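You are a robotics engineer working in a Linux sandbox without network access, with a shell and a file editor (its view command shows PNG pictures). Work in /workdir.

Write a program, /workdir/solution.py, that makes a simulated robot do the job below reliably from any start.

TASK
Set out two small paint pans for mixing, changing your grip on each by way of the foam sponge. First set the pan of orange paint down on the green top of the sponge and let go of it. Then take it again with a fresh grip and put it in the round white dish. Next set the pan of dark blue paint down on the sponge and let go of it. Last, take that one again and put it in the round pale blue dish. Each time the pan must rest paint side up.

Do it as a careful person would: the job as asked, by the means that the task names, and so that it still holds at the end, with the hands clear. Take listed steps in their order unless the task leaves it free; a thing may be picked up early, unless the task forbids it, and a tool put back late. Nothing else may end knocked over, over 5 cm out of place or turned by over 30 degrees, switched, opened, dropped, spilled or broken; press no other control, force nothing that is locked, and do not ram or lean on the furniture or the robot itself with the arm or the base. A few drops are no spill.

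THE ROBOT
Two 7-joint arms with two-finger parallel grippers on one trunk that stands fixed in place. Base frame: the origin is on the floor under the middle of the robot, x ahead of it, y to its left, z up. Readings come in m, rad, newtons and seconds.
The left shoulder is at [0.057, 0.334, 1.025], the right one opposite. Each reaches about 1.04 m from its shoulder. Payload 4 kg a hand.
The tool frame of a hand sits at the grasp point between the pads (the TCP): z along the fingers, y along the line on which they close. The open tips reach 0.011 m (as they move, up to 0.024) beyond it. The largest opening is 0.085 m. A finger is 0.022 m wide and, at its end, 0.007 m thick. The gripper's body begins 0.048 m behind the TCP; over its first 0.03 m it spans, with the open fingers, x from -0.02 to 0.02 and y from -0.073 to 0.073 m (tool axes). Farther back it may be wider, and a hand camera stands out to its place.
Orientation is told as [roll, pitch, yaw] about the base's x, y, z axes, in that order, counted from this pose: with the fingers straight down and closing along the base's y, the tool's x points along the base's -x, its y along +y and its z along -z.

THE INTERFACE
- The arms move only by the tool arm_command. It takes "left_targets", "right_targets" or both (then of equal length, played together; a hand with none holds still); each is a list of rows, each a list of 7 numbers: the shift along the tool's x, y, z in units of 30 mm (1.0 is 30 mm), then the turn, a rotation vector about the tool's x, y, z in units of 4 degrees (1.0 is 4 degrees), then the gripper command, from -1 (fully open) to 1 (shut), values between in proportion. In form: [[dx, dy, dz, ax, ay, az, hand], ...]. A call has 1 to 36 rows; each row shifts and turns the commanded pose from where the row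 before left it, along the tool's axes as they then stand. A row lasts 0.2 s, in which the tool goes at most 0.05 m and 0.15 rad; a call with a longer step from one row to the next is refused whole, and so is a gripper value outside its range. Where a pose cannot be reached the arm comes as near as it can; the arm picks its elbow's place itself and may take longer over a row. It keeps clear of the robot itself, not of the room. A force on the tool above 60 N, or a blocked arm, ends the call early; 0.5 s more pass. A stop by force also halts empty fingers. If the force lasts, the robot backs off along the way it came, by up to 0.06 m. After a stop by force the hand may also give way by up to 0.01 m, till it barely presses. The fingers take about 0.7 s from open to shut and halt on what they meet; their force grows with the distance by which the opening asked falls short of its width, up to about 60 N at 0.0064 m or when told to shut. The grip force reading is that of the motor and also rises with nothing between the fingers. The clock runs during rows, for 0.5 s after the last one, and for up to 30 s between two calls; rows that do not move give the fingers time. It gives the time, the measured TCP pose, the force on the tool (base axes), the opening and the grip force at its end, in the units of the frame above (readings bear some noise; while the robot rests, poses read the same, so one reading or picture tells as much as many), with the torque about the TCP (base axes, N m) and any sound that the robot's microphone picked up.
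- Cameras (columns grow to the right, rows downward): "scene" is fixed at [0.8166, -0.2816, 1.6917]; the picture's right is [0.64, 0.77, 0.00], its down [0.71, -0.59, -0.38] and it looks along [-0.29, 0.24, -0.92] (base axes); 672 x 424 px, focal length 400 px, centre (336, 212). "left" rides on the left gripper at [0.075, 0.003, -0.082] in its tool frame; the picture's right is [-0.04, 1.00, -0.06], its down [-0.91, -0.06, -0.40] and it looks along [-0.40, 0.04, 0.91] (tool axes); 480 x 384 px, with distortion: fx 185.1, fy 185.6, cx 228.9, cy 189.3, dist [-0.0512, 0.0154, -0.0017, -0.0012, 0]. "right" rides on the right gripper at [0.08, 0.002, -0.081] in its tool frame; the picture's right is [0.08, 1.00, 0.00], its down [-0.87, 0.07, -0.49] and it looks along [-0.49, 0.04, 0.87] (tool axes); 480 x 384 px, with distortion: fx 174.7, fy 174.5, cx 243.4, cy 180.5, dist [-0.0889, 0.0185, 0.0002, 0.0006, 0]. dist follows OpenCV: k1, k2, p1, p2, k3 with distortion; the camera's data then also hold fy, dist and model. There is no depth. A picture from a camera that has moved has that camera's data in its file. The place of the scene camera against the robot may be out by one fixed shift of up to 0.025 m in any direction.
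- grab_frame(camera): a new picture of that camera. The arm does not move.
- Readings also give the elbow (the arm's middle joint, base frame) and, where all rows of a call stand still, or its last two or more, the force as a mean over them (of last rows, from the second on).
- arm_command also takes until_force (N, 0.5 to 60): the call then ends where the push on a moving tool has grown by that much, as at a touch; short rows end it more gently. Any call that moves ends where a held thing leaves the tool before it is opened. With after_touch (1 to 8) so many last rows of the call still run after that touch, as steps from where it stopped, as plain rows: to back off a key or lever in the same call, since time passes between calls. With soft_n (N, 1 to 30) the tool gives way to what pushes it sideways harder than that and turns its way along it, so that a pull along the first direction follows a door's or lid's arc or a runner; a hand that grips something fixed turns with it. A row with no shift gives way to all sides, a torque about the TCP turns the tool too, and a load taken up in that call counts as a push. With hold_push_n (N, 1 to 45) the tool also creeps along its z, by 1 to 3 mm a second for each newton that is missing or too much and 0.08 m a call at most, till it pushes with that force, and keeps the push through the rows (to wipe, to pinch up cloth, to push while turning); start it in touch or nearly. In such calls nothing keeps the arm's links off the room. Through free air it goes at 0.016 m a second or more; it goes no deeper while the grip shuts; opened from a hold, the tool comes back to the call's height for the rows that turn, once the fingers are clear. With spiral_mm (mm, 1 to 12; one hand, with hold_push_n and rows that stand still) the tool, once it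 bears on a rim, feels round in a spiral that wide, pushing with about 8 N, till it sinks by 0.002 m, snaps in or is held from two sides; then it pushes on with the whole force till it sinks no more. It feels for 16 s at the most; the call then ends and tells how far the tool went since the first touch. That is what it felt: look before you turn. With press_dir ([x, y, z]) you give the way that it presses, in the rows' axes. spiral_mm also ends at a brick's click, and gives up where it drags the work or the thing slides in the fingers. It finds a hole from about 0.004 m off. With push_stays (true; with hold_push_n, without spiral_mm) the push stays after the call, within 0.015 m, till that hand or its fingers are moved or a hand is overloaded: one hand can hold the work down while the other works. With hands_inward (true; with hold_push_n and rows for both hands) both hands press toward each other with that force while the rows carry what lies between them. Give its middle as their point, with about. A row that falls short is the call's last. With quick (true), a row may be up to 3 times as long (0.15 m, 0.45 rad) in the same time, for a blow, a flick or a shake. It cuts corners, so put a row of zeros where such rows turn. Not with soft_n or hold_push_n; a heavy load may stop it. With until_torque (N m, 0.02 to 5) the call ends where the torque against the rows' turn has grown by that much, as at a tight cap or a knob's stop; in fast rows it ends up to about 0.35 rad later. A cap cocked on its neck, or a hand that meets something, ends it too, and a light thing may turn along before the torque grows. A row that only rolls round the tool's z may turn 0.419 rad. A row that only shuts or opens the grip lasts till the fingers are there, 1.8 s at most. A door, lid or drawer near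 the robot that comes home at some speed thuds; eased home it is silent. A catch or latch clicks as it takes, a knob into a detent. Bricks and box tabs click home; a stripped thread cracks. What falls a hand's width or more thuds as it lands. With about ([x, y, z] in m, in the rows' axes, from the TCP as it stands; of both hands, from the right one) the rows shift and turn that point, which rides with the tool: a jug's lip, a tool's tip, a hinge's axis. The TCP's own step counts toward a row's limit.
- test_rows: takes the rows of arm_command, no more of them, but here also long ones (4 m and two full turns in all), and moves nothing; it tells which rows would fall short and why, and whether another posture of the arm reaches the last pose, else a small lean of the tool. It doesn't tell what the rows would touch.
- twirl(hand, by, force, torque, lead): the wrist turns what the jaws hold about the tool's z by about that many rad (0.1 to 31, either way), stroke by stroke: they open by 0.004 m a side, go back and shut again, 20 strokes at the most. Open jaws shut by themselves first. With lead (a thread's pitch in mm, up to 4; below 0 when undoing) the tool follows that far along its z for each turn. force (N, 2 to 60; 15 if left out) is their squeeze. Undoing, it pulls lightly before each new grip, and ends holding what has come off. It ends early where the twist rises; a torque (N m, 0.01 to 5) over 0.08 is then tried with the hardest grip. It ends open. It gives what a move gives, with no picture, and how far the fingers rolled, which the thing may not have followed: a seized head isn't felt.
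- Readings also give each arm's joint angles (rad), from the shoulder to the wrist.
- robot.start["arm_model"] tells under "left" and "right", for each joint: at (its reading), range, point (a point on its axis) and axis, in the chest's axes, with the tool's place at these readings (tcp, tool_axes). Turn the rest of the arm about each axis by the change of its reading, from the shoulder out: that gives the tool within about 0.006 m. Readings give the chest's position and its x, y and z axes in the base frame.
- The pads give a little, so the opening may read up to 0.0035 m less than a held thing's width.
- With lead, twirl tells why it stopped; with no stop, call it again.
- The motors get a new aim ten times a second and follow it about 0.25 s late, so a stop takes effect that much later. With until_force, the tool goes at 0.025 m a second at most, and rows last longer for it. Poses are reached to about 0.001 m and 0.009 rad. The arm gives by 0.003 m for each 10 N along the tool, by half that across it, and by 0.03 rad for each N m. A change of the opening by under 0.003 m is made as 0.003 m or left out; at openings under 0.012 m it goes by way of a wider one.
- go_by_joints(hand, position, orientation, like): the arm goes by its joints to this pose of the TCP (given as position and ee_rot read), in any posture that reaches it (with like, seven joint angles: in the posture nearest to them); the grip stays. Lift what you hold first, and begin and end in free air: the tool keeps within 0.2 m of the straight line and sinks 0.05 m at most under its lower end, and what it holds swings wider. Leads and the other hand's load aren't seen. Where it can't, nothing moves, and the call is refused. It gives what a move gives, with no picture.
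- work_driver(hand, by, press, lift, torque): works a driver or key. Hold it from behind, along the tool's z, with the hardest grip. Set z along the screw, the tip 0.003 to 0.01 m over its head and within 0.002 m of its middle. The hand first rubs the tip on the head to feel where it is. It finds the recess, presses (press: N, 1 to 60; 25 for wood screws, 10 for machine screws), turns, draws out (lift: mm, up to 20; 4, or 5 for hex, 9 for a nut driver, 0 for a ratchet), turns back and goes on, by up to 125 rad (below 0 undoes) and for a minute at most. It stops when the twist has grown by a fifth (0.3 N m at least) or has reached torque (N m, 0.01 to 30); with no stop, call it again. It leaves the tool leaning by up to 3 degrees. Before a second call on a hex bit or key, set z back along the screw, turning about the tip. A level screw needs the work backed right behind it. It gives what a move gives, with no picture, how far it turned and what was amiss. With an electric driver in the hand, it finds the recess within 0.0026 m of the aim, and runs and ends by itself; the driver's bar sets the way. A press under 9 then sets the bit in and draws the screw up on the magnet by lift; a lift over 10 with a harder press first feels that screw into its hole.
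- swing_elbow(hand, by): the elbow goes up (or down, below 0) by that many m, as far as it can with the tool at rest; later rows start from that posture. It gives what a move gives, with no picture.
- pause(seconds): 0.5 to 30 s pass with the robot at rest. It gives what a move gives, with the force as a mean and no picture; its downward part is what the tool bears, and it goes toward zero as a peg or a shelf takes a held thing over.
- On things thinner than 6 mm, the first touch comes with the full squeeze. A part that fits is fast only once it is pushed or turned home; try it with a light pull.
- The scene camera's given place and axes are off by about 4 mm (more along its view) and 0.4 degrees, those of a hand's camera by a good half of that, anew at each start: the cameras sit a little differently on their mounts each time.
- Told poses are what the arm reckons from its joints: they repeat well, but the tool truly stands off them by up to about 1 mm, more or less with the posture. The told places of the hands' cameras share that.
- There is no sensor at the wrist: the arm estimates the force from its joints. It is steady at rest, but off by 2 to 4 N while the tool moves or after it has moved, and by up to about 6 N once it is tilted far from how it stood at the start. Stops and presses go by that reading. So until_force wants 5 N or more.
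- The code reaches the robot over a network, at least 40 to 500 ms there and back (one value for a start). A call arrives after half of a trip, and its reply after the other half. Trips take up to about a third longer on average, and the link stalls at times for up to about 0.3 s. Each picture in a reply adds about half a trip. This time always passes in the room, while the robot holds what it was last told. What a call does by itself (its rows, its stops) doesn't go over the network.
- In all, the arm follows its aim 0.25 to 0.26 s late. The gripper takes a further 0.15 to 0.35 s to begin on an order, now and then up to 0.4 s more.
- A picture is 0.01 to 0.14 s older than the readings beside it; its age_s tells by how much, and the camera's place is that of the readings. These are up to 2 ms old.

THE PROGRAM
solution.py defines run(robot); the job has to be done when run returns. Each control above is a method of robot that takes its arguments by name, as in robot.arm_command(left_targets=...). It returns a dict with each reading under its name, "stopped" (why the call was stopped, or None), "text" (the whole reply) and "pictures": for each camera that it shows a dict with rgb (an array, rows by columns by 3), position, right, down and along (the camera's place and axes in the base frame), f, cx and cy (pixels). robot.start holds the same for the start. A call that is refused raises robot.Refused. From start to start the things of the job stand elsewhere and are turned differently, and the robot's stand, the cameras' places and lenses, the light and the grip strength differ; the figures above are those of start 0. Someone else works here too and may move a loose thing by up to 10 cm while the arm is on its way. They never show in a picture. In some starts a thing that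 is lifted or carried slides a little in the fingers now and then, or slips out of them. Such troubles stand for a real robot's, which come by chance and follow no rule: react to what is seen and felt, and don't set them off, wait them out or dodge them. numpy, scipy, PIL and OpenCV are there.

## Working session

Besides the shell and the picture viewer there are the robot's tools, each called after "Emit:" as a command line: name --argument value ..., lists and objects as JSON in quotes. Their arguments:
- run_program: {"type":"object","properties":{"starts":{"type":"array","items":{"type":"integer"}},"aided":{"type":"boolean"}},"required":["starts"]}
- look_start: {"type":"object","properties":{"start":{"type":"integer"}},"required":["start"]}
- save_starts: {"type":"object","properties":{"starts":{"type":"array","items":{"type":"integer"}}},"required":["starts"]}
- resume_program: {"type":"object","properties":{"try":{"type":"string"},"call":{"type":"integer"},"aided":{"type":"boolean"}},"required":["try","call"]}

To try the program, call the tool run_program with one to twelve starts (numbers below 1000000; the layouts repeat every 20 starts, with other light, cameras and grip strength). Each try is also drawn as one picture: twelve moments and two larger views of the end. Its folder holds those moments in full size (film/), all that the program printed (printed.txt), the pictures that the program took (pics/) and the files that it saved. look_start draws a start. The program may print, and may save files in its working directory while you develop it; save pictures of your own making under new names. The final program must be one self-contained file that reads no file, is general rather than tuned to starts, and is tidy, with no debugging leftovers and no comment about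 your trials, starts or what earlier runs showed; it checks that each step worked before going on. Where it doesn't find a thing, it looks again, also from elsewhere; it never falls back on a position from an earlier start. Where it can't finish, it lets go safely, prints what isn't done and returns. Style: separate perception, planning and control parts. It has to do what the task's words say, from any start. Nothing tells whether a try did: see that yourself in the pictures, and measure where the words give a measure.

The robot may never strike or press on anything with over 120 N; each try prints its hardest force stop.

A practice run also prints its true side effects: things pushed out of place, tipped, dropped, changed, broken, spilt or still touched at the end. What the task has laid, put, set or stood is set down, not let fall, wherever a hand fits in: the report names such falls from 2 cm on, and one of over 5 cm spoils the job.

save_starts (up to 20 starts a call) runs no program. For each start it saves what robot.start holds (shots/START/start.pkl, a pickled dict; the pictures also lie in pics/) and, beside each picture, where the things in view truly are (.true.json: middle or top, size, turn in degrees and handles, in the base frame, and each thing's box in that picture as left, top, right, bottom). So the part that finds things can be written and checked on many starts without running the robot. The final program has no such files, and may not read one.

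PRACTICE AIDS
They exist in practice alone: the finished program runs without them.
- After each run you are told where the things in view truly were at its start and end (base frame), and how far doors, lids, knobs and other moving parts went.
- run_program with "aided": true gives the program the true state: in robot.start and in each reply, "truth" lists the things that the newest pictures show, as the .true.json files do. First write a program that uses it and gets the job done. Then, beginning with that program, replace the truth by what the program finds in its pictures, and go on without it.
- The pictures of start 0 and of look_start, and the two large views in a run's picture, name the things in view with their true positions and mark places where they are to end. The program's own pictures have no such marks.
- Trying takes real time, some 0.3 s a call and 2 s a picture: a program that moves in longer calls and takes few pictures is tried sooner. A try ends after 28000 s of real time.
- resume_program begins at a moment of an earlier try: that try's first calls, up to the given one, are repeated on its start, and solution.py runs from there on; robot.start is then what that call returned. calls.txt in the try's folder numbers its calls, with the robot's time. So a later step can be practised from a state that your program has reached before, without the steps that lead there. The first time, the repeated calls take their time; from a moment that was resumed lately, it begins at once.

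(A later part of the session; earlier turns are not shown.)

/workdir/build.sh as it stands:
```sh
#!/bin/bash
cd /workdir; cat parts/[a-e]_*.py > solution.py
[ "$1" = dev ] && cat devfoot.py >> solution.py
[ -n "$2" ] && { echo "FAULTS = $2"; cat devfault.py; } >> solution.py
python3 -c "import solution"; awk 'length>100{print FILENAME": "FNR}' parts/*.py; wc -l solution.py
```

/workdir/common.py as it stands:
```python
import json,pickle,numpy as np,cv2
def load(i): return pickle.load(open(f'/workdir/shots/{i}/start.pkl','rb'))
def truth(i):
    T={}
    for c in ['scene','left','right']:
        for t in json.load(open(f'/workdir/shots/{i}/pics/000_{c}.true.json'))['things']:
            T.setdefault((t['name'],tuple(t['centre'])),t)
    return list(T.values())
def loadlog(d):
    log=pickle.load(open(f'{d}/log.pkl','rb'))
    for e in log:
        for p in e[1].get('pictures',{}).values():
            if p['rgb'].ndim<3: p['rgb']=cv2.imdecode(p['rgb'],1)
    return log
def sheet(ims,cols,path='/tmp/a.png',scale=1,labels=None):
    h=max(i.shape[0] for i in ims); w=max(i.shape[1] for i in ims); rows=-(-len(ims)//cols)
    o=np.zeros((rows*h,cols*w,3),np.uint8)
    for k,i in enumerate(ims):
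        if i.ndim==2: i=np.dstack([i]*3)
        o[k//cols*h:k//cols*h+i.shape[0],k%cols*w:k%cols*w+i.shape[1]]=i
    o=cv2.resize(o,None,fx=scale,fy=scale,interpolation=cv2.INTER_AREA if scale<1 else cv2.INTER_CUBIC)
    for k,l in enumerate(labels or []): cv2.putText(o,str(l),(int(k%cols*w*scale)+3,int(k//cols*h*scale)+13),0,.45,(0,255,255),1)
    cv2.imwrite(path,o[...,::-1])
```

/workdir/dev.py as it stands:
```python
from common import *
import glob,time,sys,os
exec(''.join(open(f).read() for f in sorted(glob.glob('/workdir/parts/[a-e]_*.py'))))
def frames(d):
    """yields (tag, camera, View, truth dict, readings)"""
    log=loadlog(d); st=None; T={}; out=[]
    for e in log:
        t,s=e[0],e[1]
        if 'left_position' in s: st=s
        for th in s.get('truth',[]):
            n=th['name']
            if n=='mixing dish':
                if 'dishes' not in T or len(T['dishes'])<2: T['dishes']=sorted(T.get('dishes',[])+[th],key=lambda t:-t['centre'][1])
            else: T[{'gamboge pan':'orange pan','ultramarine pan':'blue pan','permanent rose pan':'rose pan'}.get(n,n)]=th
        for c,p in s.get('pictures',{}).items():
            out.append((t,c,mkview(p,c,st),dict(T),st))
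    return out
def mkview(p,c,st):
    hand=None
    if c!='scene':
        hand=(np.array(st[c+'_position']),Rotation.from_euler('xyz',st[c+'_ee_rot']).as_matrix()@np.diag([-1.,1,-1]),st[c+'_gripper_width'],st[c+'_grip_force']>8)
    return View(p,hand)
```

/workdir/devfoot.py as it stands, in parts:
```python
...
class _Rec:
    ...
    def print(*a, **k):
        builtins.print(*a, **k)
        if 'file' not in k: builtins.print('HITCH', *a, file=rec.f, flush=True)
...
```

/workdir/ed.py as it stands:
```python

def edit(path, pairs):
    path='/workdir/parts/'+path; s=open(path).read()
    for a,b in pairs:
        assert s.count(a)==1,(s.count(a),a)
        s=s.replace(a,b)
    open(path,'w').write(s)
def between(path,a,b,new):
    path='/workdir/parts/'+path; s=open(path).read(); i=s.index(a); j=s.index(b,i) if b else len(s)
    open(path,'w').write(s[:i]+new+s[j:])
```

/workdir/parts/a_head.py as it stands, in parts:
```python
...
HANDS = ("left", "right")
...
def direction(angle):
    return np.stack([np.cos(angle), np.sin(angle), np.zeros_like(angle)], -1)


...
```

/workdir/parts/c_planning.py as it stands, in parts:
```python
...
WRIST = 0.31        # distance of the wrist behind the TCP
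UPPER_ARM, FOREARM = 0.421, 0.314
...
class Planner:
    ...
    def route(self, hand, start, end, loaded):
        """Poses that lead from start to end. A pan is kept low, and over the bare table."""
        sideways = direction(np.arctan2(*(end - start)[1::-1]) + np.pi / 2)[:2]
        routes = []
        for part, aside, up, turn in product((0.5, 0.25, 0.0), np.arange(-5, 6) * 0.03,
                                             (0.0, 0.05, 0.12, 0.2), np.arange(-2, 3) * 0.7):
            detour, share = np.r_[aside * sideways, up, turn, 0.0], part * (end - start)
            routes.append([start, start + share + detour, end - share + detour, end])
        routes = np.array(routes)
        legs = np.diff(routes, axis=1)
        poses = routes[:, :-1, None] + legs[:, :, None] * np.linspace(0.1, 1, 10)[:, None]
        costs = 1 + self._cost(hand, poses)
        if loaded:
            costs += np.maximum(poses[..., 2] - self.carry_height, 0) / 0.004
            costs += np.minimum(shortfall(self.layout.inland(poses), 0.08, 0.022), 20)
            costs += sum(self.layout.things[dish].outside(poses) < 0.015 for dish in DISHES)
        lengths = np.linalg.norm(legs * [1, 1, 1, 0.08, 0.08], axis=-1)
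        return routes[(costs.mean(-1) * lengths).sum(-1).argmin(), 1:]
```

```bash
cd /workdir; python3 summ.py 023; head -120 runs/023_start39/out.txt | cut -c1-230
```

```text
023_start39 tilt 90 drop [0, 0, 9, 1, 0, 1, 0] gf [13, 26, 28, 27, 28, 29, 27] clear 38roll jm -0.01  ['left hand fell short of its pose', 'orange pan is not where it was seen']
1 survey l t 82.4 n 16 [0.618 0.26  0.941] h-0 l15 F2 w 0.0851 gf0   [('gamb', [0.76, 0.166, 0.742], -44.0, 90), ('ultr', [0.733, 0.335, 0.737], -162.0, 0)]
1 survey r t 82.4 n 16 [ 0.617 -0.26   0.94 ] h0 l15 F1 w 0.0851 gf0   
2 pic survey left
3 pic survey right
4 pic survey scene
SURVEY 0.6340 {} {}
5 survey l t 84.8 n 6 [0.498 0.169 0.94 ] h-0 l11 F2 w 0.0851 gf0   
5 survey r t 84.8 n 6 [ 0.497 -0.169  0.94 ] h0 l12 F1 w 0.0851 gf0   
6 pic survey left
7 pic survey right
8 pic survey scene
SURVEY 0.7335 {'blue pan': True, 'rose pan': True, 'orange pan': False} {'white dish': [0.6596, -0.0464], 'rose pan': [0.77, 0.1977], 'blue dish': [0.6642, -0.2198], 'orange pan': [0.7616, 0.1674], 'blue pan': [0.732, 0.3357], 'sp
9 travel<park<approach<look_at<set_upright r t 117.6 n 9 [ 0.498 -0.441  1.039] h-0 l15 F1 w 0.0851 gf0   
10 travel<approach<look_at<set_upright l t 119.8 n 8 [0.722 0.178 0.86 ] h-15 l22 F2 w 0.0851 gf0   
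11 pic look_at<set_upright left
     track orange pan False
     TIPPED orange pan [0.7618, 0.1669, 0.7525, 0.8041, 0.0289, 0.0099]
12 travel<approach<look_at<paint_toward<<lambda><judge_turn<set_upright l t 122.8 n 9 [0.608 0.24  0.859] h45 l15 F3 w 0.0851 gf0   
13 pic look_at<paint_toward<<lambda><judge_turn<set_upright left
JUDGE ([np.float64(-0.7667160488055806)], 0.6)
TURN left sides 0.022 -0.008 ([0.756, 0.161, 0.735], [46.0, 15.0]) ([0.66, 0.2, 0.735], [-15.0, 15.0])
14 travel<approach<turn_over<set_upright l t 125.1 n 7 [0.735 0.141 0.86 ] h46 l15 F1 w 0.0323 gf0   
15 turn_over<set_upright l t 126.4 n 4 [0.755 0.16  0.801] h46 l15 F3 w 0.0323 gf0   
16 straddle<turn_over<set_upright l t 127.4 n 2 [0.754 0.159 0.783] h46 l15 F2 w 0.0323 gf0   
17 straddle<turn_over<set_upright l t 133.1 n 35 [0.754 0.159 0.758] h46 l15 F2 w 0.0323 gf0 row 26 (left hand): the force on the tool ch  
18 straddle<turn_over<set_upright l t 134.6 n 15 [0.754 0.159 0.758] h46 l15 F2 w 0.0323 gf0 row 5 (left hand): the force on the tool cha  
     table 0.7331
19 straddle<turn_over<set_upright l t 135.4 n 1 [0.755 0.159 0.762] h46 l15 F3 w 0.0323 gf0   
20 seize<turn_over<set_upright l t 136.8 n 1 [0.755 0.159 0.762] h46 l15 F3 w 0.0087 gf13   [('gamb', [0.761, 0.166, 0.742], -25.0, 90)]
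21 carry_to<turn_over<set_upright l t 138.1 n 4 [0.755 0.159 0.801] h46 l15 F2 w 0.0087 gf13   [('gamb', [0.761, 0.166, 0.781], -68.0, 90)]
22 travel<carry_to<turn_over<set_upright l t 140.7 n 9 [0.658 0.201 0.801] h-15 l15 F3 w 0.0087 gf13   [('gamb', [0.666, 0.198, 0.781], -46.0, 90)]
23 turn_over<set_upright l t 141.7 n 2 [0.656 0.201 0.781] h-15 l15 F3 w 0.0087 gf13   [('gamb', [0.665, 0.199, 0.761], -26.0, 90)]
24 set_down<turn_over<set_upright l t 142.7 n 2 [0.658 0.201 0.771] h-15 l15 F2 w 0.0087 gf13   [('gamb', [0.667, 0.198, 0.751], -146.0, 90)]
25 set_down<turn_over<set_upright l t 145.4 n 17 [0.658 0.201 0.762] h-15 l15 F4 w 0.0087 gf13 row 11 (left hand): the force on the tool ch  [('gamb', [0.666, 0.198, 0.742], -149.0, 90)]
26 set_down<turn_over<set_upright l t 146.9 n 11 [0.658 0.201 0.762] h-15 l15 F3 w 0.0087 gf13 row 5 (left hand): the force on the tool cha  [('gamb', [0.667, 0.198, 0.742], -76.0, 90)]
27 release<set_down<turn_over<set_upright l t 148.0 n 1 [0.657 0.201 0.762] h-15 l15 F3 w 0.0213 gf0   [('gamb', [0.666, 0.199, 0.742], -105.0, 90)]
28 draw_back<release<set_down<turn_over<set_upright l t 149.9 n 6 [0.633 0.207 0.859] h-15 l15 F2 w 0.0213 gf0   
29 travel<approach<look_at<set_upright l t 151.8 n 3 [0.608 0.214 0.859] h-15 l15 F2 w 0.0851 gf0   
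30 pic look_at<set_upright left
     track orange pan False
     TIPPED orange pan [0.6667, 0.1992, 0.7521, 2.87, 0.0287, 0.0101]
31 travel<approach<look_at<paint_toward<<lambda><judge_turn<set_upright l t 154.3 n 7 [0.573 0.059 0.859] h-15 l15 F2 w 0.0851 gf0   
32 pic look_at<paint_toward<<lambda><judge_turn<set_upright left
33 travel<approach<look_at<paint_toward<<lambda><judge_turn<set_upright l t 157.2 n 11 [0.662 0.326 0.858] h30 l15 F3 w 0.0851 gf0   
34 pic look_at<paint_toward<<lambda><judge_turn<set_upright left
JUDGE ([np.float64(-1.8424094612021422)], 0.6)
TURN left endwise 0.022 0.0 ([0.666, 0.196, 0.735], [-106.0, -32.0]) ([0.66, 0.2, 0.735], [75.0, 58.0])
35 travel<approach<turn_over<set_upright l t 162.1 n 20 [0.651 0.139 0.86 ] h-106 l-32 F2 w 0.0513 gf0   
36 turn_over<set_upright l t 163.4 n 4 [0.664 0.19  0.8  ] h-105 l-32 F2 w 0.0513 gf0   
37 straddle<turn_over<set_upright l t 164.4 n 2 [0.664 0.191 0.782] h-105 l-32 F2 w 0.0513 gf0   
38 straddle<turn_over<set_upright l t 169.7 n 34 [0.664 0.19  0.756] h-105 l-32 F1 w 0.0513 gf0 row 24 (left hand): the force on the tool ch  
39 straddle<turn_over<set_upright l t 171.3 n 14 [0.664 0.19  0.756] h-105 l-32 F2 w 0.0513 gf0 row 5 (left hand): the force on the tool cha  
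     table 0.7331
40 straddle<turn_over<set_upright l t 172.0 n 1 [0.664 0.19  0.762] h-105 l-32 F2 w 0.0513 gf0   
41 seize<turn_over<set_upright l t 173.4 n 1 [0.664 0.19  0.761] h-106 l-32 F1 w 0.0293 gf26   [('gamb', [0.666, 0.199, 0.742], -165.0, 90)]
42 carry_to<turn_over<set_upright l t 174.7 n 4 [0.664 0.19  0.802] h-105 l-32 F2 w 0.0293 gf26   [('gamb', [0.666, 0.199, 0.783], 144.0, 90)]
43 travel<carry_to<turn_over<set_upright l t 179.9 n 36 [0.584 0.068 0.801] h-56 l-32 F3 w 0.0293 gf25  ['left hand out of reach, approached as far as the arm can: row 21 (row 21: joint 6 at its end (1 is at the shoulder); short b
HITCH Bringing the orange pan to the sponge: the left hand fell short of its pose
44 travel<carry_to<let_go l t 185.2 n 23 [0.664 0.19  0.801] h-106 l-32 F2 w 0.0293 gf26   [('gamb', [0.666, 0.198, 0.781], 128.0, 90)]
45 set_down<let_go l t 186.6 n 4 [0.664 0.19  0.772] h-105 l-32 F3 w 0.0293 gf26   [('gamb', [0.666, 0.198, 0.753], 148.0, 90)]
46 set_down<let_go l t 189.6 n 18 [0.664 0.19  0.761] h-105 l-32 F2 w 0.0293 gf26 row 12 (left hand): the force on the tool ch  [('gamb', [0.666, 0.198, 0.742], 142.0, 90)]
47 set_down<let_go l t 191.0 n 10 [0.665 0.189 0.762] h-105 l-32 F2 w 0.0293 gf26 row 4 (left hand): the force on the tool cha  [('gamb', [0.667, 0.198, 0.742], 159.0, 90)]
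48 release<set_down<let_go l t 192.2 n 1 [0.664 0.19  0.762] h-105 l-32 F2 w 0.041 gf0   [('gamb', [0.666, 0.199, 0.742], -105.0, 90)]
49 draw_back<release<set_down<let_go l t 194.1 n 6 [0.65  0.139 0.86 ] h-106 l-32 F2 w 0.0407 gf0   
50 pic spot<find left
     track sponge [0.6972, 0.0839, 0.7642, 1.1497, 0.0884, 0.0601]
     track white dish False
     track blue dish False
     track orange pan [0.6657, 0.1951, 0.7424, 2.8368, 0.0301, 0.0194]
51 pic spot<find scene
     track white dish [0.6607, -0.0478, 0.7561, 0.0, 0.0891, 0.089]
     track blue dish [0.6621, -0.2177, 0.7561, 0.0, 0.0895, 0.089]
PLAN ('orange pan', 'sponge') ('left', 'endwise', [73.0, 45.0, 8.0], 0.022, 0.0)
52 travel<approach<take l t 200.9 n 26 [0.661 0.181 0.859] h73 l8 F2 w 0.0521 gf0   
53 pic aim<take left
     track orange pan False
HITCH Bringing the orange pan to the sponge: the orange pan is not where it was seen
54 pic spot<find left
     track sponge False
     track white dish False
     track blue dish False
     track orange pan False
55 pic spot<find scene
     track sponge [0.7001, 0.0865, 0.7642, 1.1454, 0.0871, 0.0594]
     track white dish [0.6609, -0.0479, 0.7561, 0.0, 0.089, 0.089]
     track blue dish [0.6621, -0.2177, 0.7561, 0.0, 0.0895, 0.089]
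     track orange pan False
56 pic spot<find right
     track orange pan False
57 survey<find l t 205.7 n 14 [0.617 0.261 1.04 ] h-0 l15 F2 w 0.0851 gf0   
57 survey<find r t 205.7 n 14 [ 0.617 -0.26   1.039] h-0 l15 F1 w 0.0851 gf0   
58 pic survey<find left
59 pic survey<find right
60 pic survey<find scene
SURVEY 0.7331 {'blue pan': True, 'rose pan': True, 'orange pan': False} {'white dish': [0.6597, -0.0465], 'rose pan': [0.77, 0.1977], 'blue dish': [0.6621, -0.2155], 'orange pan': [0.6664, 0.1994], 'blue pan': [0.7366, 0.3365], 's
61 travel<park<approach<look_at<set_upright r t 224.2 n 8 [ 0.498 -0.441  1.039] h0 l15 F1 w 0.0851 gf0   
62 travel<approach<look_at<set_upright l t 226.8 n 10 [0.62  0.172 0.858] h30 l15 F1 w 0.0851 gf0   
63 pic look_at<set_upright left
     track orange pan False
     TIPPED orange pan [0.6658, 0.199, 0.7521, 2.8762, 0.0289, 0.01]
64 travel<approach<look_at<paint_toward<<lambda><judge_turn<set_upright l t 229.3 n 7 [0.571 0.058 0.86 ] h-15 l15 F2 w 0.0851 gf0   
65 pic look_at<paint_toward<<lambda><judge_turn<set_upright left
66 travel<approach<look_at<paint_toward<<lambda><judge_turn<set_upright l t 234.0 n 19 [0.723 0.301 0.858] h105 l15 F3 w 0.0851 gf0   
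67 pic look_at<paint_toward<<lambda><judge_turn<set_upright left
JUDGE ([np.float64(-1.8361688432369654)], 0.6)
TURN left endwise 0.022 0.0 ([0.665, 0.196, 0.735], [-105.0, -32.0]) ([0.63, 0.17, 0.735], [60.0, 58.0])
68 travel<approach<turn_over<set_upright l t 241.2 n 31 [0.649 0.138 0.861] h-105 l-32 F3 w 0.0513 gf0   
69 turn_over<set_upright l t 242.7 n 5 [0.663 0.191 0.801] h-106 l-32 F2 w 0.0513 gf0   
70 straddle<turn_over<set_upright l t 243.7 n 2 [0.664 0.19  0.783] h-105 l-32 F4 w 0.0513 gf0   
71 straddle<turn_over<set_upright l t 249.1 n 35 [0.664 0.189 0.756] h-105 l-32 F2 w 0.0513 gf1 row 24 (left hand): the force on the tool ch  
72 straddle<turn_over<set_upright l t 250.6 n 14 [0.664 0.188 0.756] h-105 l-32 F2 w 0.0513 gf0 row 5 (left hand): the force on the tool cha  
     table 0.7330
73 straddle<turn_over<set_upright l t 251.3 n 1 [0.663 0.19  0.762] h-105 l-32 F3 w 0.0509 gf0   
74 seize<turn_over<set_upright l t 252.5 n 1 [0.663 0.19  0.762] h-105 l-32 F3 w 0.0289 gf28   [('gamb', [0.665, 0.199, 0.742], -6.0, 90)]
75 carry_to<turn_over<set_upright l t 253.9 n 4 [0.662 0.19  0.802] h-105 l-32 F3 w 0.0289 gf28   [('gamb', [0.664, 0.199, 0.783], 9.0, 90)]
76 travel<carry_to<turn_over<set_upright l t 260.1 n 28 [0.634 0.176 0.802] h60 l-32 F3 w 0.0289 gf28   [('gamb', [0.629, 0.168, 0.783], 61.0, 90)]
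77 turn_over<set_upright l t 263.6 n 15 [0.624 0.159 0.776] h61 l58 F4 w 0.0289 gf28   [('gamb', [0.633, 0.176, 0.767], -120.0, 0)]
78 set_down<turn_over<set_upright l t 264.6 n 2 [0.624 0.161 0.767] h60 l58 F4 w 0.0289 gf28   [('gamb', [0.634, 0.178, 0.758], -120.0, 1)]
79 set_down<turn_over<set_upright l t 267.9 n 18 [0.624 0.16  0.755] h60 l58 F4 w 0.0289 gf28 row 14 (left hand): the force on the tool ch  [('gamb', [0.633, 0.177, 0.746], -120.0, 0)]
80 set_down<turn_over<set_upright l t 269.3 n 8 [0.624 0.16  0.755] h60 l58 F4 w 0.0289 gf28 row 5 (left hand): the force on the tool cha  
```

```bash
cd /workdir; cat > t22.py <<'E'
from dev import *
R=[]
for d in sorted(glob.glob('runs/02[0-3]*')+glob.glob('runs/01[5-9]*')):
    if not os.path.exists(d+'/log.pkl') or '021' in d: continue
    log=pickle.load(open(d+'/log.pkl','rb')); s0=log[0][1]
    for i,e in enumerate(log[1:],1):
        st=e[1]
        if 'left_position' not in st: continue
        for h in HANDS:
            sh=np.add(s0['arm_model'][h]['point'][1],s0['chest position'])
            A=Rotation.from_euler('xyz',st[h+'_ee_rot']).as_matrix()@np.diag([-1.,1,-1])
            w=st[h+'_position']-WRIST*A[:,2]-sh
            reach=np.linalg.norm(w); out=w/reach; side=direction(np.arctan2(out[1],out[0])+np.pi/2)
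            c=np.clip((reach**2+FOREARM**2-UPPER_ARM**2)/(2*reach*FOREARM),-1,1)
            fa=c*out+np.sqrt(1-c*c)*np.cross(side,out)
            R.append((np.arccos(fa@A[:,2]),abs(st[h+'_joint angles'][5]),reach,d,i))
a=np.array([r[:3] for r in R])
for lo in np.arange(1.2,2.4,.05):
    m=(a[:,0]>=lo)&(a[:,0]<lo+.05)
    if m.any(): print('%.2f n=%d true %.2f..%.2f'%(lo,m.sum(),a[m,1].min(),a[m,1].max()))
print(sorted(R,key=lambda r:-r[1])[:4])
E
python3 t22.py; grep "^43 " runs/023_start39/out.txt
```

```text
1.20 n=723 true 0.80..1.39
1.25 n=288 true 0.85..1.42
1.30 n=203 true 0.89..1.56
1.35 n=218 true 1.02..1.59
1.40 n=156 true 1.07..1.62
1.45 n=139 true 1.15..1.67
1.50 n=70 true 1.21..1.67
1.55 n=42 true 1.28..1.65
1.60 n=32 true 1.34..1.76
1.65 n=20 true 1.47..1.73
1.70 n=15 true 1.52..1.82
1.75 n=14 true 1.60..1.76
1.80 n=7 true 1.67..1.81
1.85 n=2 true 1.76..1.76
1.90 n=3 true 2.05..2.05
1.95 n=1 true 2.05..2.05
2.05 n=1 true 2.06..2.06
[(np.float64(2.0871525931212296), 2.056, np.float64(0.734470065960752), 'runs/023_start39', 43), (np.float64(1.954709521843908), 2.046, np.float64(0.7335768621593933), 'runs/016_start36', 83), (np.float64(1.9451349619657137), 2.046, np.float64(0.7332323631236785), 'runs/016_start36', 84), (np.float64(1.9437467289384571), 2.046, np.float64(0.7331811986735418), 'runs/016_start36', 115)]
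43 travel<carry_to<turn_over<set_upright l t 179.9 n 36 [0.584 0.068 0.801] h-56 l-32 F3 w 0.0293 gf25  ['left hand out of reach, approached as far as the arm can: row 21 (row 21: joint 6 at its end (1 is at the shoulder); short by 0.001 m and 0.087 rad)'] [('gamb', [0.579, 0.075, 0.782], -171.0, 90)]
```

```bash
cd /workdir; python3 - <<'E'
from ed import *
edit('c_planning.py',[('''        sideways = direction(np.arctan2(*(end - start)[1::-1]) + np.pi / 2)[:2]
''','''        dx, dy = (end - start)[:2]
        sideways = direction(np.arctan2(dx, -dy) if np.hypot(dx, dy) > 0.08 else 0.0)[:2]
''')])
E
./build.sh dev
```

```text
1618 solution.py
```

Emit:
run_program --starts '[100,101,102,103,104,105,106,107,108,109]' --aided false

```text
start 100: the program ran to its end; ended at 171 s after 91 calls; force stops 0; side effects: none; picture: runs/024_start100/film.png
truly, at the start (base frame, m): gamboge pan middle [0.591, 0.28, 0.725], turned 75.0 degrees; sponge middle [0.6, 0.196, 0.737]; mixing dish middle [0.752, 0.071, 0.732], turned -150.0 degrees; ultramarine pan middle [0.642, 0.416, 0.725], turned -96.0 degrees; mixing dish middle [0.665, -0.361, 0.732], turned 39.0 degrees; permanent rose pan middle [0.734, 0.222, 0.725], turned -19.0 degrees; brush pot middle [0.817, 0.447, 0.773], turned -5.0 degrees; brush drawer middle [0.706, 0.428, 0.633], slid to 0.0 (shut 0.0, open 0.317); paint tin lid middle [0.809, 0.592, 0.74], turned to -0.0 degrees (shut 0.0, open 180.0); test paper middle [0.867, 0.429, 0.721], its own corners [[0.789, 0.466, 0.721], [0.803, 0.371, 0.721], [0.946, 0.392, 0.721], [0.932, 0.487, 0.721]], 100% lying open; paint drawer middle [0.766, -0.204, 0.633], slid to 0.0 (shut 0.0, open 0.317); paint tin middle [0.809, 0.593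, 0.728], turned -55.0 degrees
truly, at the end (base frame, m): gamboge pan middle [0.754, 0.069, 0.729], turned 135.0 degrees; sponge middle [0.6, 0.196, 0.737]; mixing dish middle [0.752, 0.071, 0.732], turned -150.0 degrees; ultramarine pan middle [0.666, -0.362, 0.729], turned 90.0 degrees; mixing dish middle [0.665, -0.361, 0.732], turned 39.0 degrees; permanent rose pan middle [0.734, 0.222, 0.725], turned -19.0 degrees; brush pot middle [0.817, 0.447, 0.773], turned -5.0 degrees; round paintbrush bristles middle [0.901, 0.225, 0.727], turned to 0.0 degrees (shut 0.0, open 55.0); test paper middle [0.867, 0.429, 0.721], its own corners [[0.789, 0.466, 0.721], [0.803, 0.371, 0.721], [0.946, 0.392, 0.721], [0.932, 0.487, 0.721]], 100% lying open
truly, parts that move: brush drawer slides from 0 (shut) to 317 (open) mm: 0 at the start, 0 to 0 on the way, 0 at the end; paint tin lid turns from 0 (shut) to 180 (open) degrees: -0 at the start, -0 to -0 on the way, -0 at the end; paint drawer slides from 0 (shut) to 317 (open) mm: 0 at the start, 0 to 0 on the way, 0 at the end; round paintbrush bristles turns from 0 (shut) to 55 (open) degrees: 0 at the start, 0 to 0 on the way, 0 at the end; small paintbrush bristles turns from 0 (shut) to 55 (open) degrees: 0 at the start, 0 to 0 on the way, 0 at the end; black paintbrush bristles turns from 0 (shut) to 55 (open) degrees: 0 at the start, 0 to 0 on the way, 0 at the end

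start 101: the program ran to its end; ended at 163 s after 84 calls; force stops 0; side effects: none; picture: runs/024_start101/film.png
truly, at the start (base frame, m): gamboge pan middle [0.653, 0.305, 0.79], turned -108.0 degrees; sponge middle [0.612, 0.126, 0.802]; mixing dish middle [0.683, -0.097, 0.797], turned 173.0 degrees; ultramarine pan middle [0.681, 0.361, 0.79], turned -34.0 degrees; mixing dish middle [0.786, -0.328, 0.797], turned -87.0 degrees; permanent rose pan middle [0.757, 0.197, 0.79], turned -27.0 degrees; measuring jug middle [0.676, 0.55, 0.86], turned -91.0 degrees
truly, at the end (base frame, m): gamboge pan middle [0.683, -0.096, 0.794], turned -60.0 degrees; sponge middle [0.612, 0.126, 0.802]; mixing dish middle [0.683, -0.097, 0.797], turned 173.0 degrees; ultramarine pan middle [0.786, -0.327, 0.794], turned -44.0 degrees; mixing dish middle [0.786, -0.328, 0.797], turned -86.0 degrees; measuring jug middle [0.676, 0.55, 0.86], turned -91.0 degrees
truly, parts that move: paint drawer slides from 0 (shut) to 343 (open) mm: 0 at the start, 0 to 0 on the way, 0 at the end; brush drawer slides from 0 (shut) to 343 (open) mm: 0 at the start, 0 to 0 on the way, 0 at the end; round paintbrush bristles turns from 0 (shut) to 55 (open) degrees: 0 at the start, 0 to 0 on the way, 0 at the end; paint tin lid turns from 0 (shut) to 180 (open) degrees: -0 at the start, -0 to -0 on the way, -0 at the end; black paintbrush bristles turns from 0 (shut) to 55 (open) degrees: 0 at the start, 0 to 0 on the way, 0 at the end; small paintbrush bristles turns from 0 (shut) to 55 (open) degrees: 0 at the start, 0 to 0 on the way, 0 at the end

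start 102: the program ran to its end; ended at 196 s after 97 calls; force stops 0; side effects: none; picture: runs/024_start102/film.png
truly, at the start (base frame, m): gamboge pan middle [0.61, 0.201, 0.713], turned 161.0 degrees; sponge middle [0.606, 0.109, 0.724]; mixing dish middle [0.733, -0.009, 0.719], turned 107.0 degrees; ultramarine pan middle [0.666, 0.367, 0.713], turned 106.0 degrees; mixing dish middle [0.733, -0.148, 0.719], turned -164.0 degrees; brush pot middle [0.76, -0.304, 0.755], turned 78.0 degrees; kitchen roll middle [0.815, 0.376, 0.809], turned -131.0 degrees; permanent rose pan middle [0.765, 0.237, 0.713], turned -72.0 degrees
truly, at the end (base frame, m): gamboge pan middle [0.735, -0.007, 0.717], turned 75.0 degrees; sponge middle [0.606, 0.109, 0.724]; mixing dish middle [0.733, -0.009, 0.719], turned 107.0 degrees; ultramarine pan middle [0.732, -0.145, 0.717], turned 105.0 degrees; mixing dish middle [0.735, -0.147, 0.719], turned -164.0 degrees; measuring jug middle [0.686, 0.595, 0.775], turned -94.0 degrees; kitchen roll middle [0.815, 0.376, 0.809], turned -131.0 degrees; brush pot middle [0.76, -0.304, 0.755], turned 78.0 degrees
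truly, parts that move: paint drawer slides from 0 (shut) to 311 (open) mm: 0 at the start, 0 to 0 on the way, 0 at the end; round paintbrush bristles turns from 0 (shut) to 55 (open) degrees: 0 at the start, 0 to 0 on the way, 0 at the end; brush drawer slides from 0 (shut) to 311 (open) mm: 0 at the start, 0 to 0 on the way, 0 at the end; paint tin lid turns from 0 (shut) to 180 (open) degrees: -0 at the start, -0 to -0 on the way, -0 at the end; black paintbrush bristles turns from 0 (shut) to 55 (open) degrees: 0 at the start, 0 to 0 on the way, 0 at the end
Bringing the blue pan to the sponge: the blue pan is not where it was seen

start 103: the program ran to its end; ended at 159 s after 93 calls; force stops 0; side effects: none; picture: runs/024_start103/film.png
truly, at the start (base frame, m): gamboge pan middle [0.718, 0.257, 0.813], turned -59.0 degrees; sponge middle [0.661, 0.095, 0.825]; mixing dish middle [0.777, -0.043, 0.82], turned -160.0 degrees; ultramarine pan middle [0.755, 0.36, 0.813], turned 3.0 degrees; mixing dish middle [0.69, -0.244, 0.82], turned -38.0 degrees
truly, at the end (base frame, m): gamboge pan middle [0.777, -0.042, 0.817], turned -105.0 degrees; sponge middle [0.661, 0.095, 0.825]; mixing dish middle [0.777, -0.043, 0.82], turned -160.0 degrees; ultramarine pan middle [0.69, -0.244, 0.817], turned -75.0 degrees; mixing dish middle [0.691, -0.244, 0.82], turned -38.0 degrees; brush pot middle [0.81, -0.379, 0.865], turned -140.0 degrees
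truly, parts that move: round paintbrush bristles turns from 0 (shut) to 55 (open) degrees: 0 at the start, 0 to 0 on the way, 0 at the end; paint tin lid turns from 0 (shut) to 180 (open) degrees: -0 at the start, -0 to -0 on the way, -0 at the end
Bringing the orange pan to the sponge: the orange pan is not where it was seen

start 104: the program ran to its end; ended at 150 s after 84 calls; force stops 0; side effects: none; picture: runs/024_start104/film.png
truly, at the start (base frame, m): gamboge pan middle [0.62, 0.11, 0.811], turned 75.0 degrees; sponge middle [0.664, -0.047, 0.824]; mixing dish middle [0.639, -0.257, 0.819], turned -73.0 degrees; ultramarine pan middle [0.747, 0.242, 0.811], turned -136.0 degrees; mixing dish middle [0.699, -0.469, 0.819], turned -21.0 degrees; permanent rose pan middle [0.811, 0.105, 0.811], turned -14.0 degrees
truly, at the end (base frame, m): gamboge pan middle [0.638, -0.258, 0.816], turned 90.0 degrees; sponge middle [0.664, -0.047, 0.824]; mixing dish middle [0.641, -0.257, 0.819], turned -72.0 degrees; ultramarine pan middle [0.7, -0.47, 0.816], turned -135.0 degrees; mixing dish middle [0.701, -0.468, 0.819], turned -21.0 degrees; measuring jug middle [0.774, 0.486, 0.885], turned 146.0 degrees; brush pot middle [0.638, -0.701, 0.862], turned -163.0 degrees
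truly, parts that move: brush drawer slides from 0 (shut) to 355 (open) mm: 0 at the start, 0 to 0 on the way, 0 at the end; round paintbrush bristles turns from 0 (shut) to 55 (open) degrees: 0 at the start, 0 to 0 on the way, 0 at the end; paint drawer slides from 0 (shut) to 355 (open) mm: 0 at the start, 0 to 0 on the way, 0 at the end; paint tin lid turns from 0 (shut) to 180 (open) degrees: -0 at the start, -0 to -0 on the way, -0 at the end; mister button slides from 0 (shut) to 6 (open) mm: -0 at the start, -0 to -0 on the way, -0 at the end

start 105: the program ran to its end; ended at 143 s after 85 calls; force stops 0; side effects: none; picture: runs/024_start105/film.png
truly, at the start (base frame, m): gamboge pan middle [0.616, 0.215, 0.783], turned 124.0 degrees; sponge middle [0.567, 0.097, 0.795]; mixing dish middle [0.618, -0.033, 0.79], turned 24.0 degrees; ultramarine pan middle [0.652, 0.371, 0.783], turned -42.0 degrees; mixing dish middle [0.756, -0.287, 0.79], turned 56.0 degrees; permanent rose pan middle [0.734, 0.24, 0.783], turned -65.0 degrees
truly, at the end (base frame, m): gamboge pan middle [0.619, -0.034, 0.787], turned 120.0 degrees; sponge middle [0.567, 0.097, 0.795]; mixing dish middle [0.618, -0.033, 0.79], turned 24.0 degrees; ultramarine pan middle [0.757, -0.287, 0.787], turned -30.0 degrees; mixing dish middle [0.756, -0.287, 0.79], turned 56.0 degrees; permanent rose pan middle [0.734, 0.24, 0.783], turned -65.0 degrees
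truly, parts that move: paint drawer slides from 0 (shut) to 346 (open) mm: 0 at the start, 0 to 0 on the way, 0 at the end; round paintbrush bristles turns from 0 (shut) to 55 (open) degrees: 0 at the start, 0 to 0 on the way, 0 at the end; paint tin lid turns from 0 (shut) to 180 (open) degrees: -0 at the start, -0 to -0 on the way, -0 at the end; mister button slides from 0 (shut) to 6 (open) mm: -0 at the start, -0 to -0 on the way, -0 at the end

start 106: the program ran to its end; ended at 164 s after 84 calls; force stops 0; side effects: none; picture: runs/024_start106/film.png
truly, at the start (base frame, m): gamboge pan middle [0.584, 0.136, 0.726], turned -167.0 degrees; sponge middle [0.61, 0.009, 0.738]; mixing dish middle [0.71, -0.127, 0.733], turned 157.0 degrees; ultramarine pan middle [0.755, 0.192, 0.726], turned 179.0 degrees; mixing dish middle [0.632, -0.424, 0.733], turned -144.0 degrees; measuring jug middle [0.671, 0.428, 0.797], turned 27.0 degrees; paint drawer middle [0.734, -0.293, 0.634], slid to 0.0 (shut 0.0, open 0.317); small paintbrush middle [0.892, -0.228, 0.725], turned -9.0 degrees; black paintbrush middle [0.891, -0.18, 0.726], turned -6.0 degrees; mixing palette middle [0.895, -0.374, 0.729], turned -91.0 degrees; permanent rose pan middle [0.783, 0.14, 0.726], turned -93.0 degrees
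truly, at the end (base frame, m): gamboge pan middle [0.71, -0.128, 0.73], turned 75.0 degrees; sponge middle [0.61, 0.009, 0.738]; mixing dish middle [0.71, -0.126, 0.733], turned 157.0 degrees; ultramarine pan middle [0.633, -0.425, 0.73], turned 105.0 degrees; mixing dish middle [0.633, -0.425, 0.733], turned -144.0 degrees; measuring jug middle [0.671, 0.428, 0.797], turned 27.0 degrees
truly, parts that move: paint drawer slides from 0 (shut) to 317 (open) mm: 0 at the start, 0 to 0 on the way, 0 at the end; brush drawer slides from 0 (shut) to 317 (open) mm: 0 at the start, 0 to 0 on the way, 0 at the end; round paintbrush bristles turns from 0 (shut) to 55 (open) degrees: 0 at the start, 0 to 0 on the way, 0 at the end; paint tin lid turns from 0 (shut) to 180 (open) degrees: -0 at the start, -0 to -0 on the way, -0 at the end; mister button slides from 0 (shut) to 5 (open) mm: -0 at the start, -0 to -0 on the way, -0 at the end

start 107: the program ran to its end; ended at 140 s after 89 calls; force stops 0; side effects: none; picture: runs/024_start107/film.png
truly, at the start (base frame, m): gamboge pan middle [0.629, 0.195, 0.711], turned 154.0 degrees; sponge middle [0.696, 0.189, 0.722]; mixing dish middle [0.653, 0.023, 0.718], turned -60.0 degrees; ultramarine pan middle [0.696, 0.368, 0.711], turned 65.0 degrees; mixing dish middle [0.69, -0.14, 0.718], turned 40.0 degrees; kitchen roll middle [0.695, 0.525, 0.811], turned 119.0 degrees; permanent rose pan middle [0.767, 0.242, 0.711], turned -88.0 degrees; brush drawer middle [0.741, 0.446, 0.621], slid to 0.0 (shut 0.0, open 0.31); test paper middle [0.898, 0.449, 0.707], its own corners [[0.821, 0.484, 0.707], [0.836, 0.391, 0.707], [0.975, 0.414, 0.707], [0.96, 0.507, 0.707]], 100% lying open
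truly, at the end (base frame, m): gamboge pan middle [0.657, 0.022, 0.715], turned -135.0 degrees; sponge middle [0.696, 0.189, 0.722]; mixing dish middle [0.653, 0.023, 0.718], turned -60.0 degrees; ultramarine pan middle [0.693, -0.139, 0.715], turned 60.0 degrees; mixing dish middle [0.692, -0.14, 0.718], turned 40.0 degrees; kitchen roll middle [0.695, 0.525, 0.811], turned 119.0 degrees
truly, parts that move: brush drawer slides from 0 (shut) to 310 (open) mm: 0 at the start, 0 to 0 on the way, 0 at the end; round paintbrush bristles turns from 0 (shut) to 55 (open) degrees: 0 at the start, 0 to 0 on the way, 0 at the end; paint drawer slides from 0 (shut) to 310 (open) mm: 0 at the start, 0 to 0 on the way, 0 at the end; paint tin lid turns from 0 (shut) to 180 (open) degrees: -0 at the start, -0 to -0 on the way, -0 at the end; small paintbrush bristles turns from 0 (shut) to 55 (open) degrees: 0 at the start, 0 to 0 on the way, 0 at the end; black paintbrush bristles turns from 0 (shut) to 55 (open) degrees: 0 at the start, 0 to 0 on the way, 0 at the end
Bringing the orange pan to the sponge: the orange pan lies otherwise than it was seen

start 108: the program ran to its end; ended at 263 s after 152 calls; force stops 0; side effects: none; picture: runs/024_start108/film.png
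truly, at the start (base frame, m): gamboge pan middle [0.7, 0.219, 0.799], turned 147.0 degrees; sponge middle [0.687, 0.017, 0.812]; mixing dish middle [0.732, -0.13, 0.807], turned 180.0 degrees; ultramarine pan middle [0.758, 0.368, 0.799], turned 28.0 degrees; mixing dish middle [0.734, -0.391, 0.807], turned 104.0 degrees
truly, at the end (base frame, m): gamboge pan middle [0.733, -0.129, 0.804], turned 120.0 degrees; sponge middle [0.687, 0.017, 0.812]; mixing dish middle [0.733, -0.13, 0.807], turned 180.0 degrees; ultramarine pan middle [0.734, -0.392, 0.804], turned -90.0 degrees; mixing dish middle [0.734, -0.391, 0.807], turned 104.0 degrees; measuring jug middle [0.725, -0.608, 0.866], turned 117.0 degrees; brush pot middle [0.809, 0.559, 0.853], turned 33.0 degrees
truly, parts that move: round paintbrush bristles turns from 0 (shut) to 55 (open) degrees: 0 at the start, 0 to 0 on the way, 0 at the end; paint tin lid turns from 0 (shut) to 180 (open) degrees: -0 at the start, -0 to -0 on the way, -0 at the end; brush drawer slides from 0 (shut) to 347 (open) mm: 0 at the start, 0 to 0 on the way, 0 at the end
Bringing the blue pan to the sponge: the blue pan lies otherwise than it was seen
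Bringing the blue pan to the sponge: stopped in row 18 (left hand): the held thing left the tool; the commanded pose is now the measured one
Bringing the blue pan to the sponge: stopped in row 10 (left hand): the held thing left the tool; the commanded pose is now the measured one

start 109: the program ran to its end; ended at 171 s after 84 calls; force stops 0; side effects: none; picture: runs/024_start109/film.png
truly, at the start (base frame, m): gamboge pan middle [0.613, 0.242, 0.778], turned -89.0 degrees; sponge middle [0.592, 0.084, 0.79]; mixing dish middle [0.668, -0.108, 0.785], turned 75.0 degrees; ultramarine pan middle [0.667, 0.3, 0.778], turned 99.0 degrees; mixing dish middle [0.72, -0.427, 0.785], turned -44.0 degrees; brush pot middle [0.585, -0.248, 0.823], turned -14.0 degrees; measuring jug middle [0.639, 0.503, 0.846], turned -144.0 degrees; permanent rose pan middle [0.737, 0.136, 0.778], turned -56.0 degrees
truly, at the end (base frame, m): gamboge pan middle [0.67, -0.108, 0.782], turned -75.0 degrees; sponge middle [0.592, 0.084, 0.79]; mixing dish middle [0.668, -0.108, 0.785], turned 75.0 degrees; ultramarine pan middle [0.721, -0.426, 0.782], turned 45.0 degrees; mixing dish middle [0.72, -0.427, 0.785], turned -44.0 degrees; measuring jug middle [0.639, 0.503, 0.846], turned -144.0 degrees; brush pot middle [0.585, -0.248, 0.823], turned -14.0 degrees
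truly, parts that move: paint drawer slides from 0 (shut) to 339 (open) mm: 0 at the start, 0 to 0 on the way, 0 at the end; brush drawer slides from 0 (shut) to 339 (open) mm: 0 at the start, 0 to 0 on the way, 0 at the end; paint tin lid turns from 0 (shut) to 180 (open) degrees: -0 at the start, -0 to -0 on the way, -0 at the end; round paintbrush bristles turns from 0 (shut) to 55 (open) degrees: 0 at the start, 0 to 0 on the way, 0 at the end; black paintbrush bristles turns from 0 (shut) to 55 (open) degrees: 0 at the start, 0 to 0 on the way, 0 at the end; small paintbrush bristles turns from 0 (shut) to 55 (open) degrees: 0 at the start, 0 to 0 on the way, 0 at the end
```

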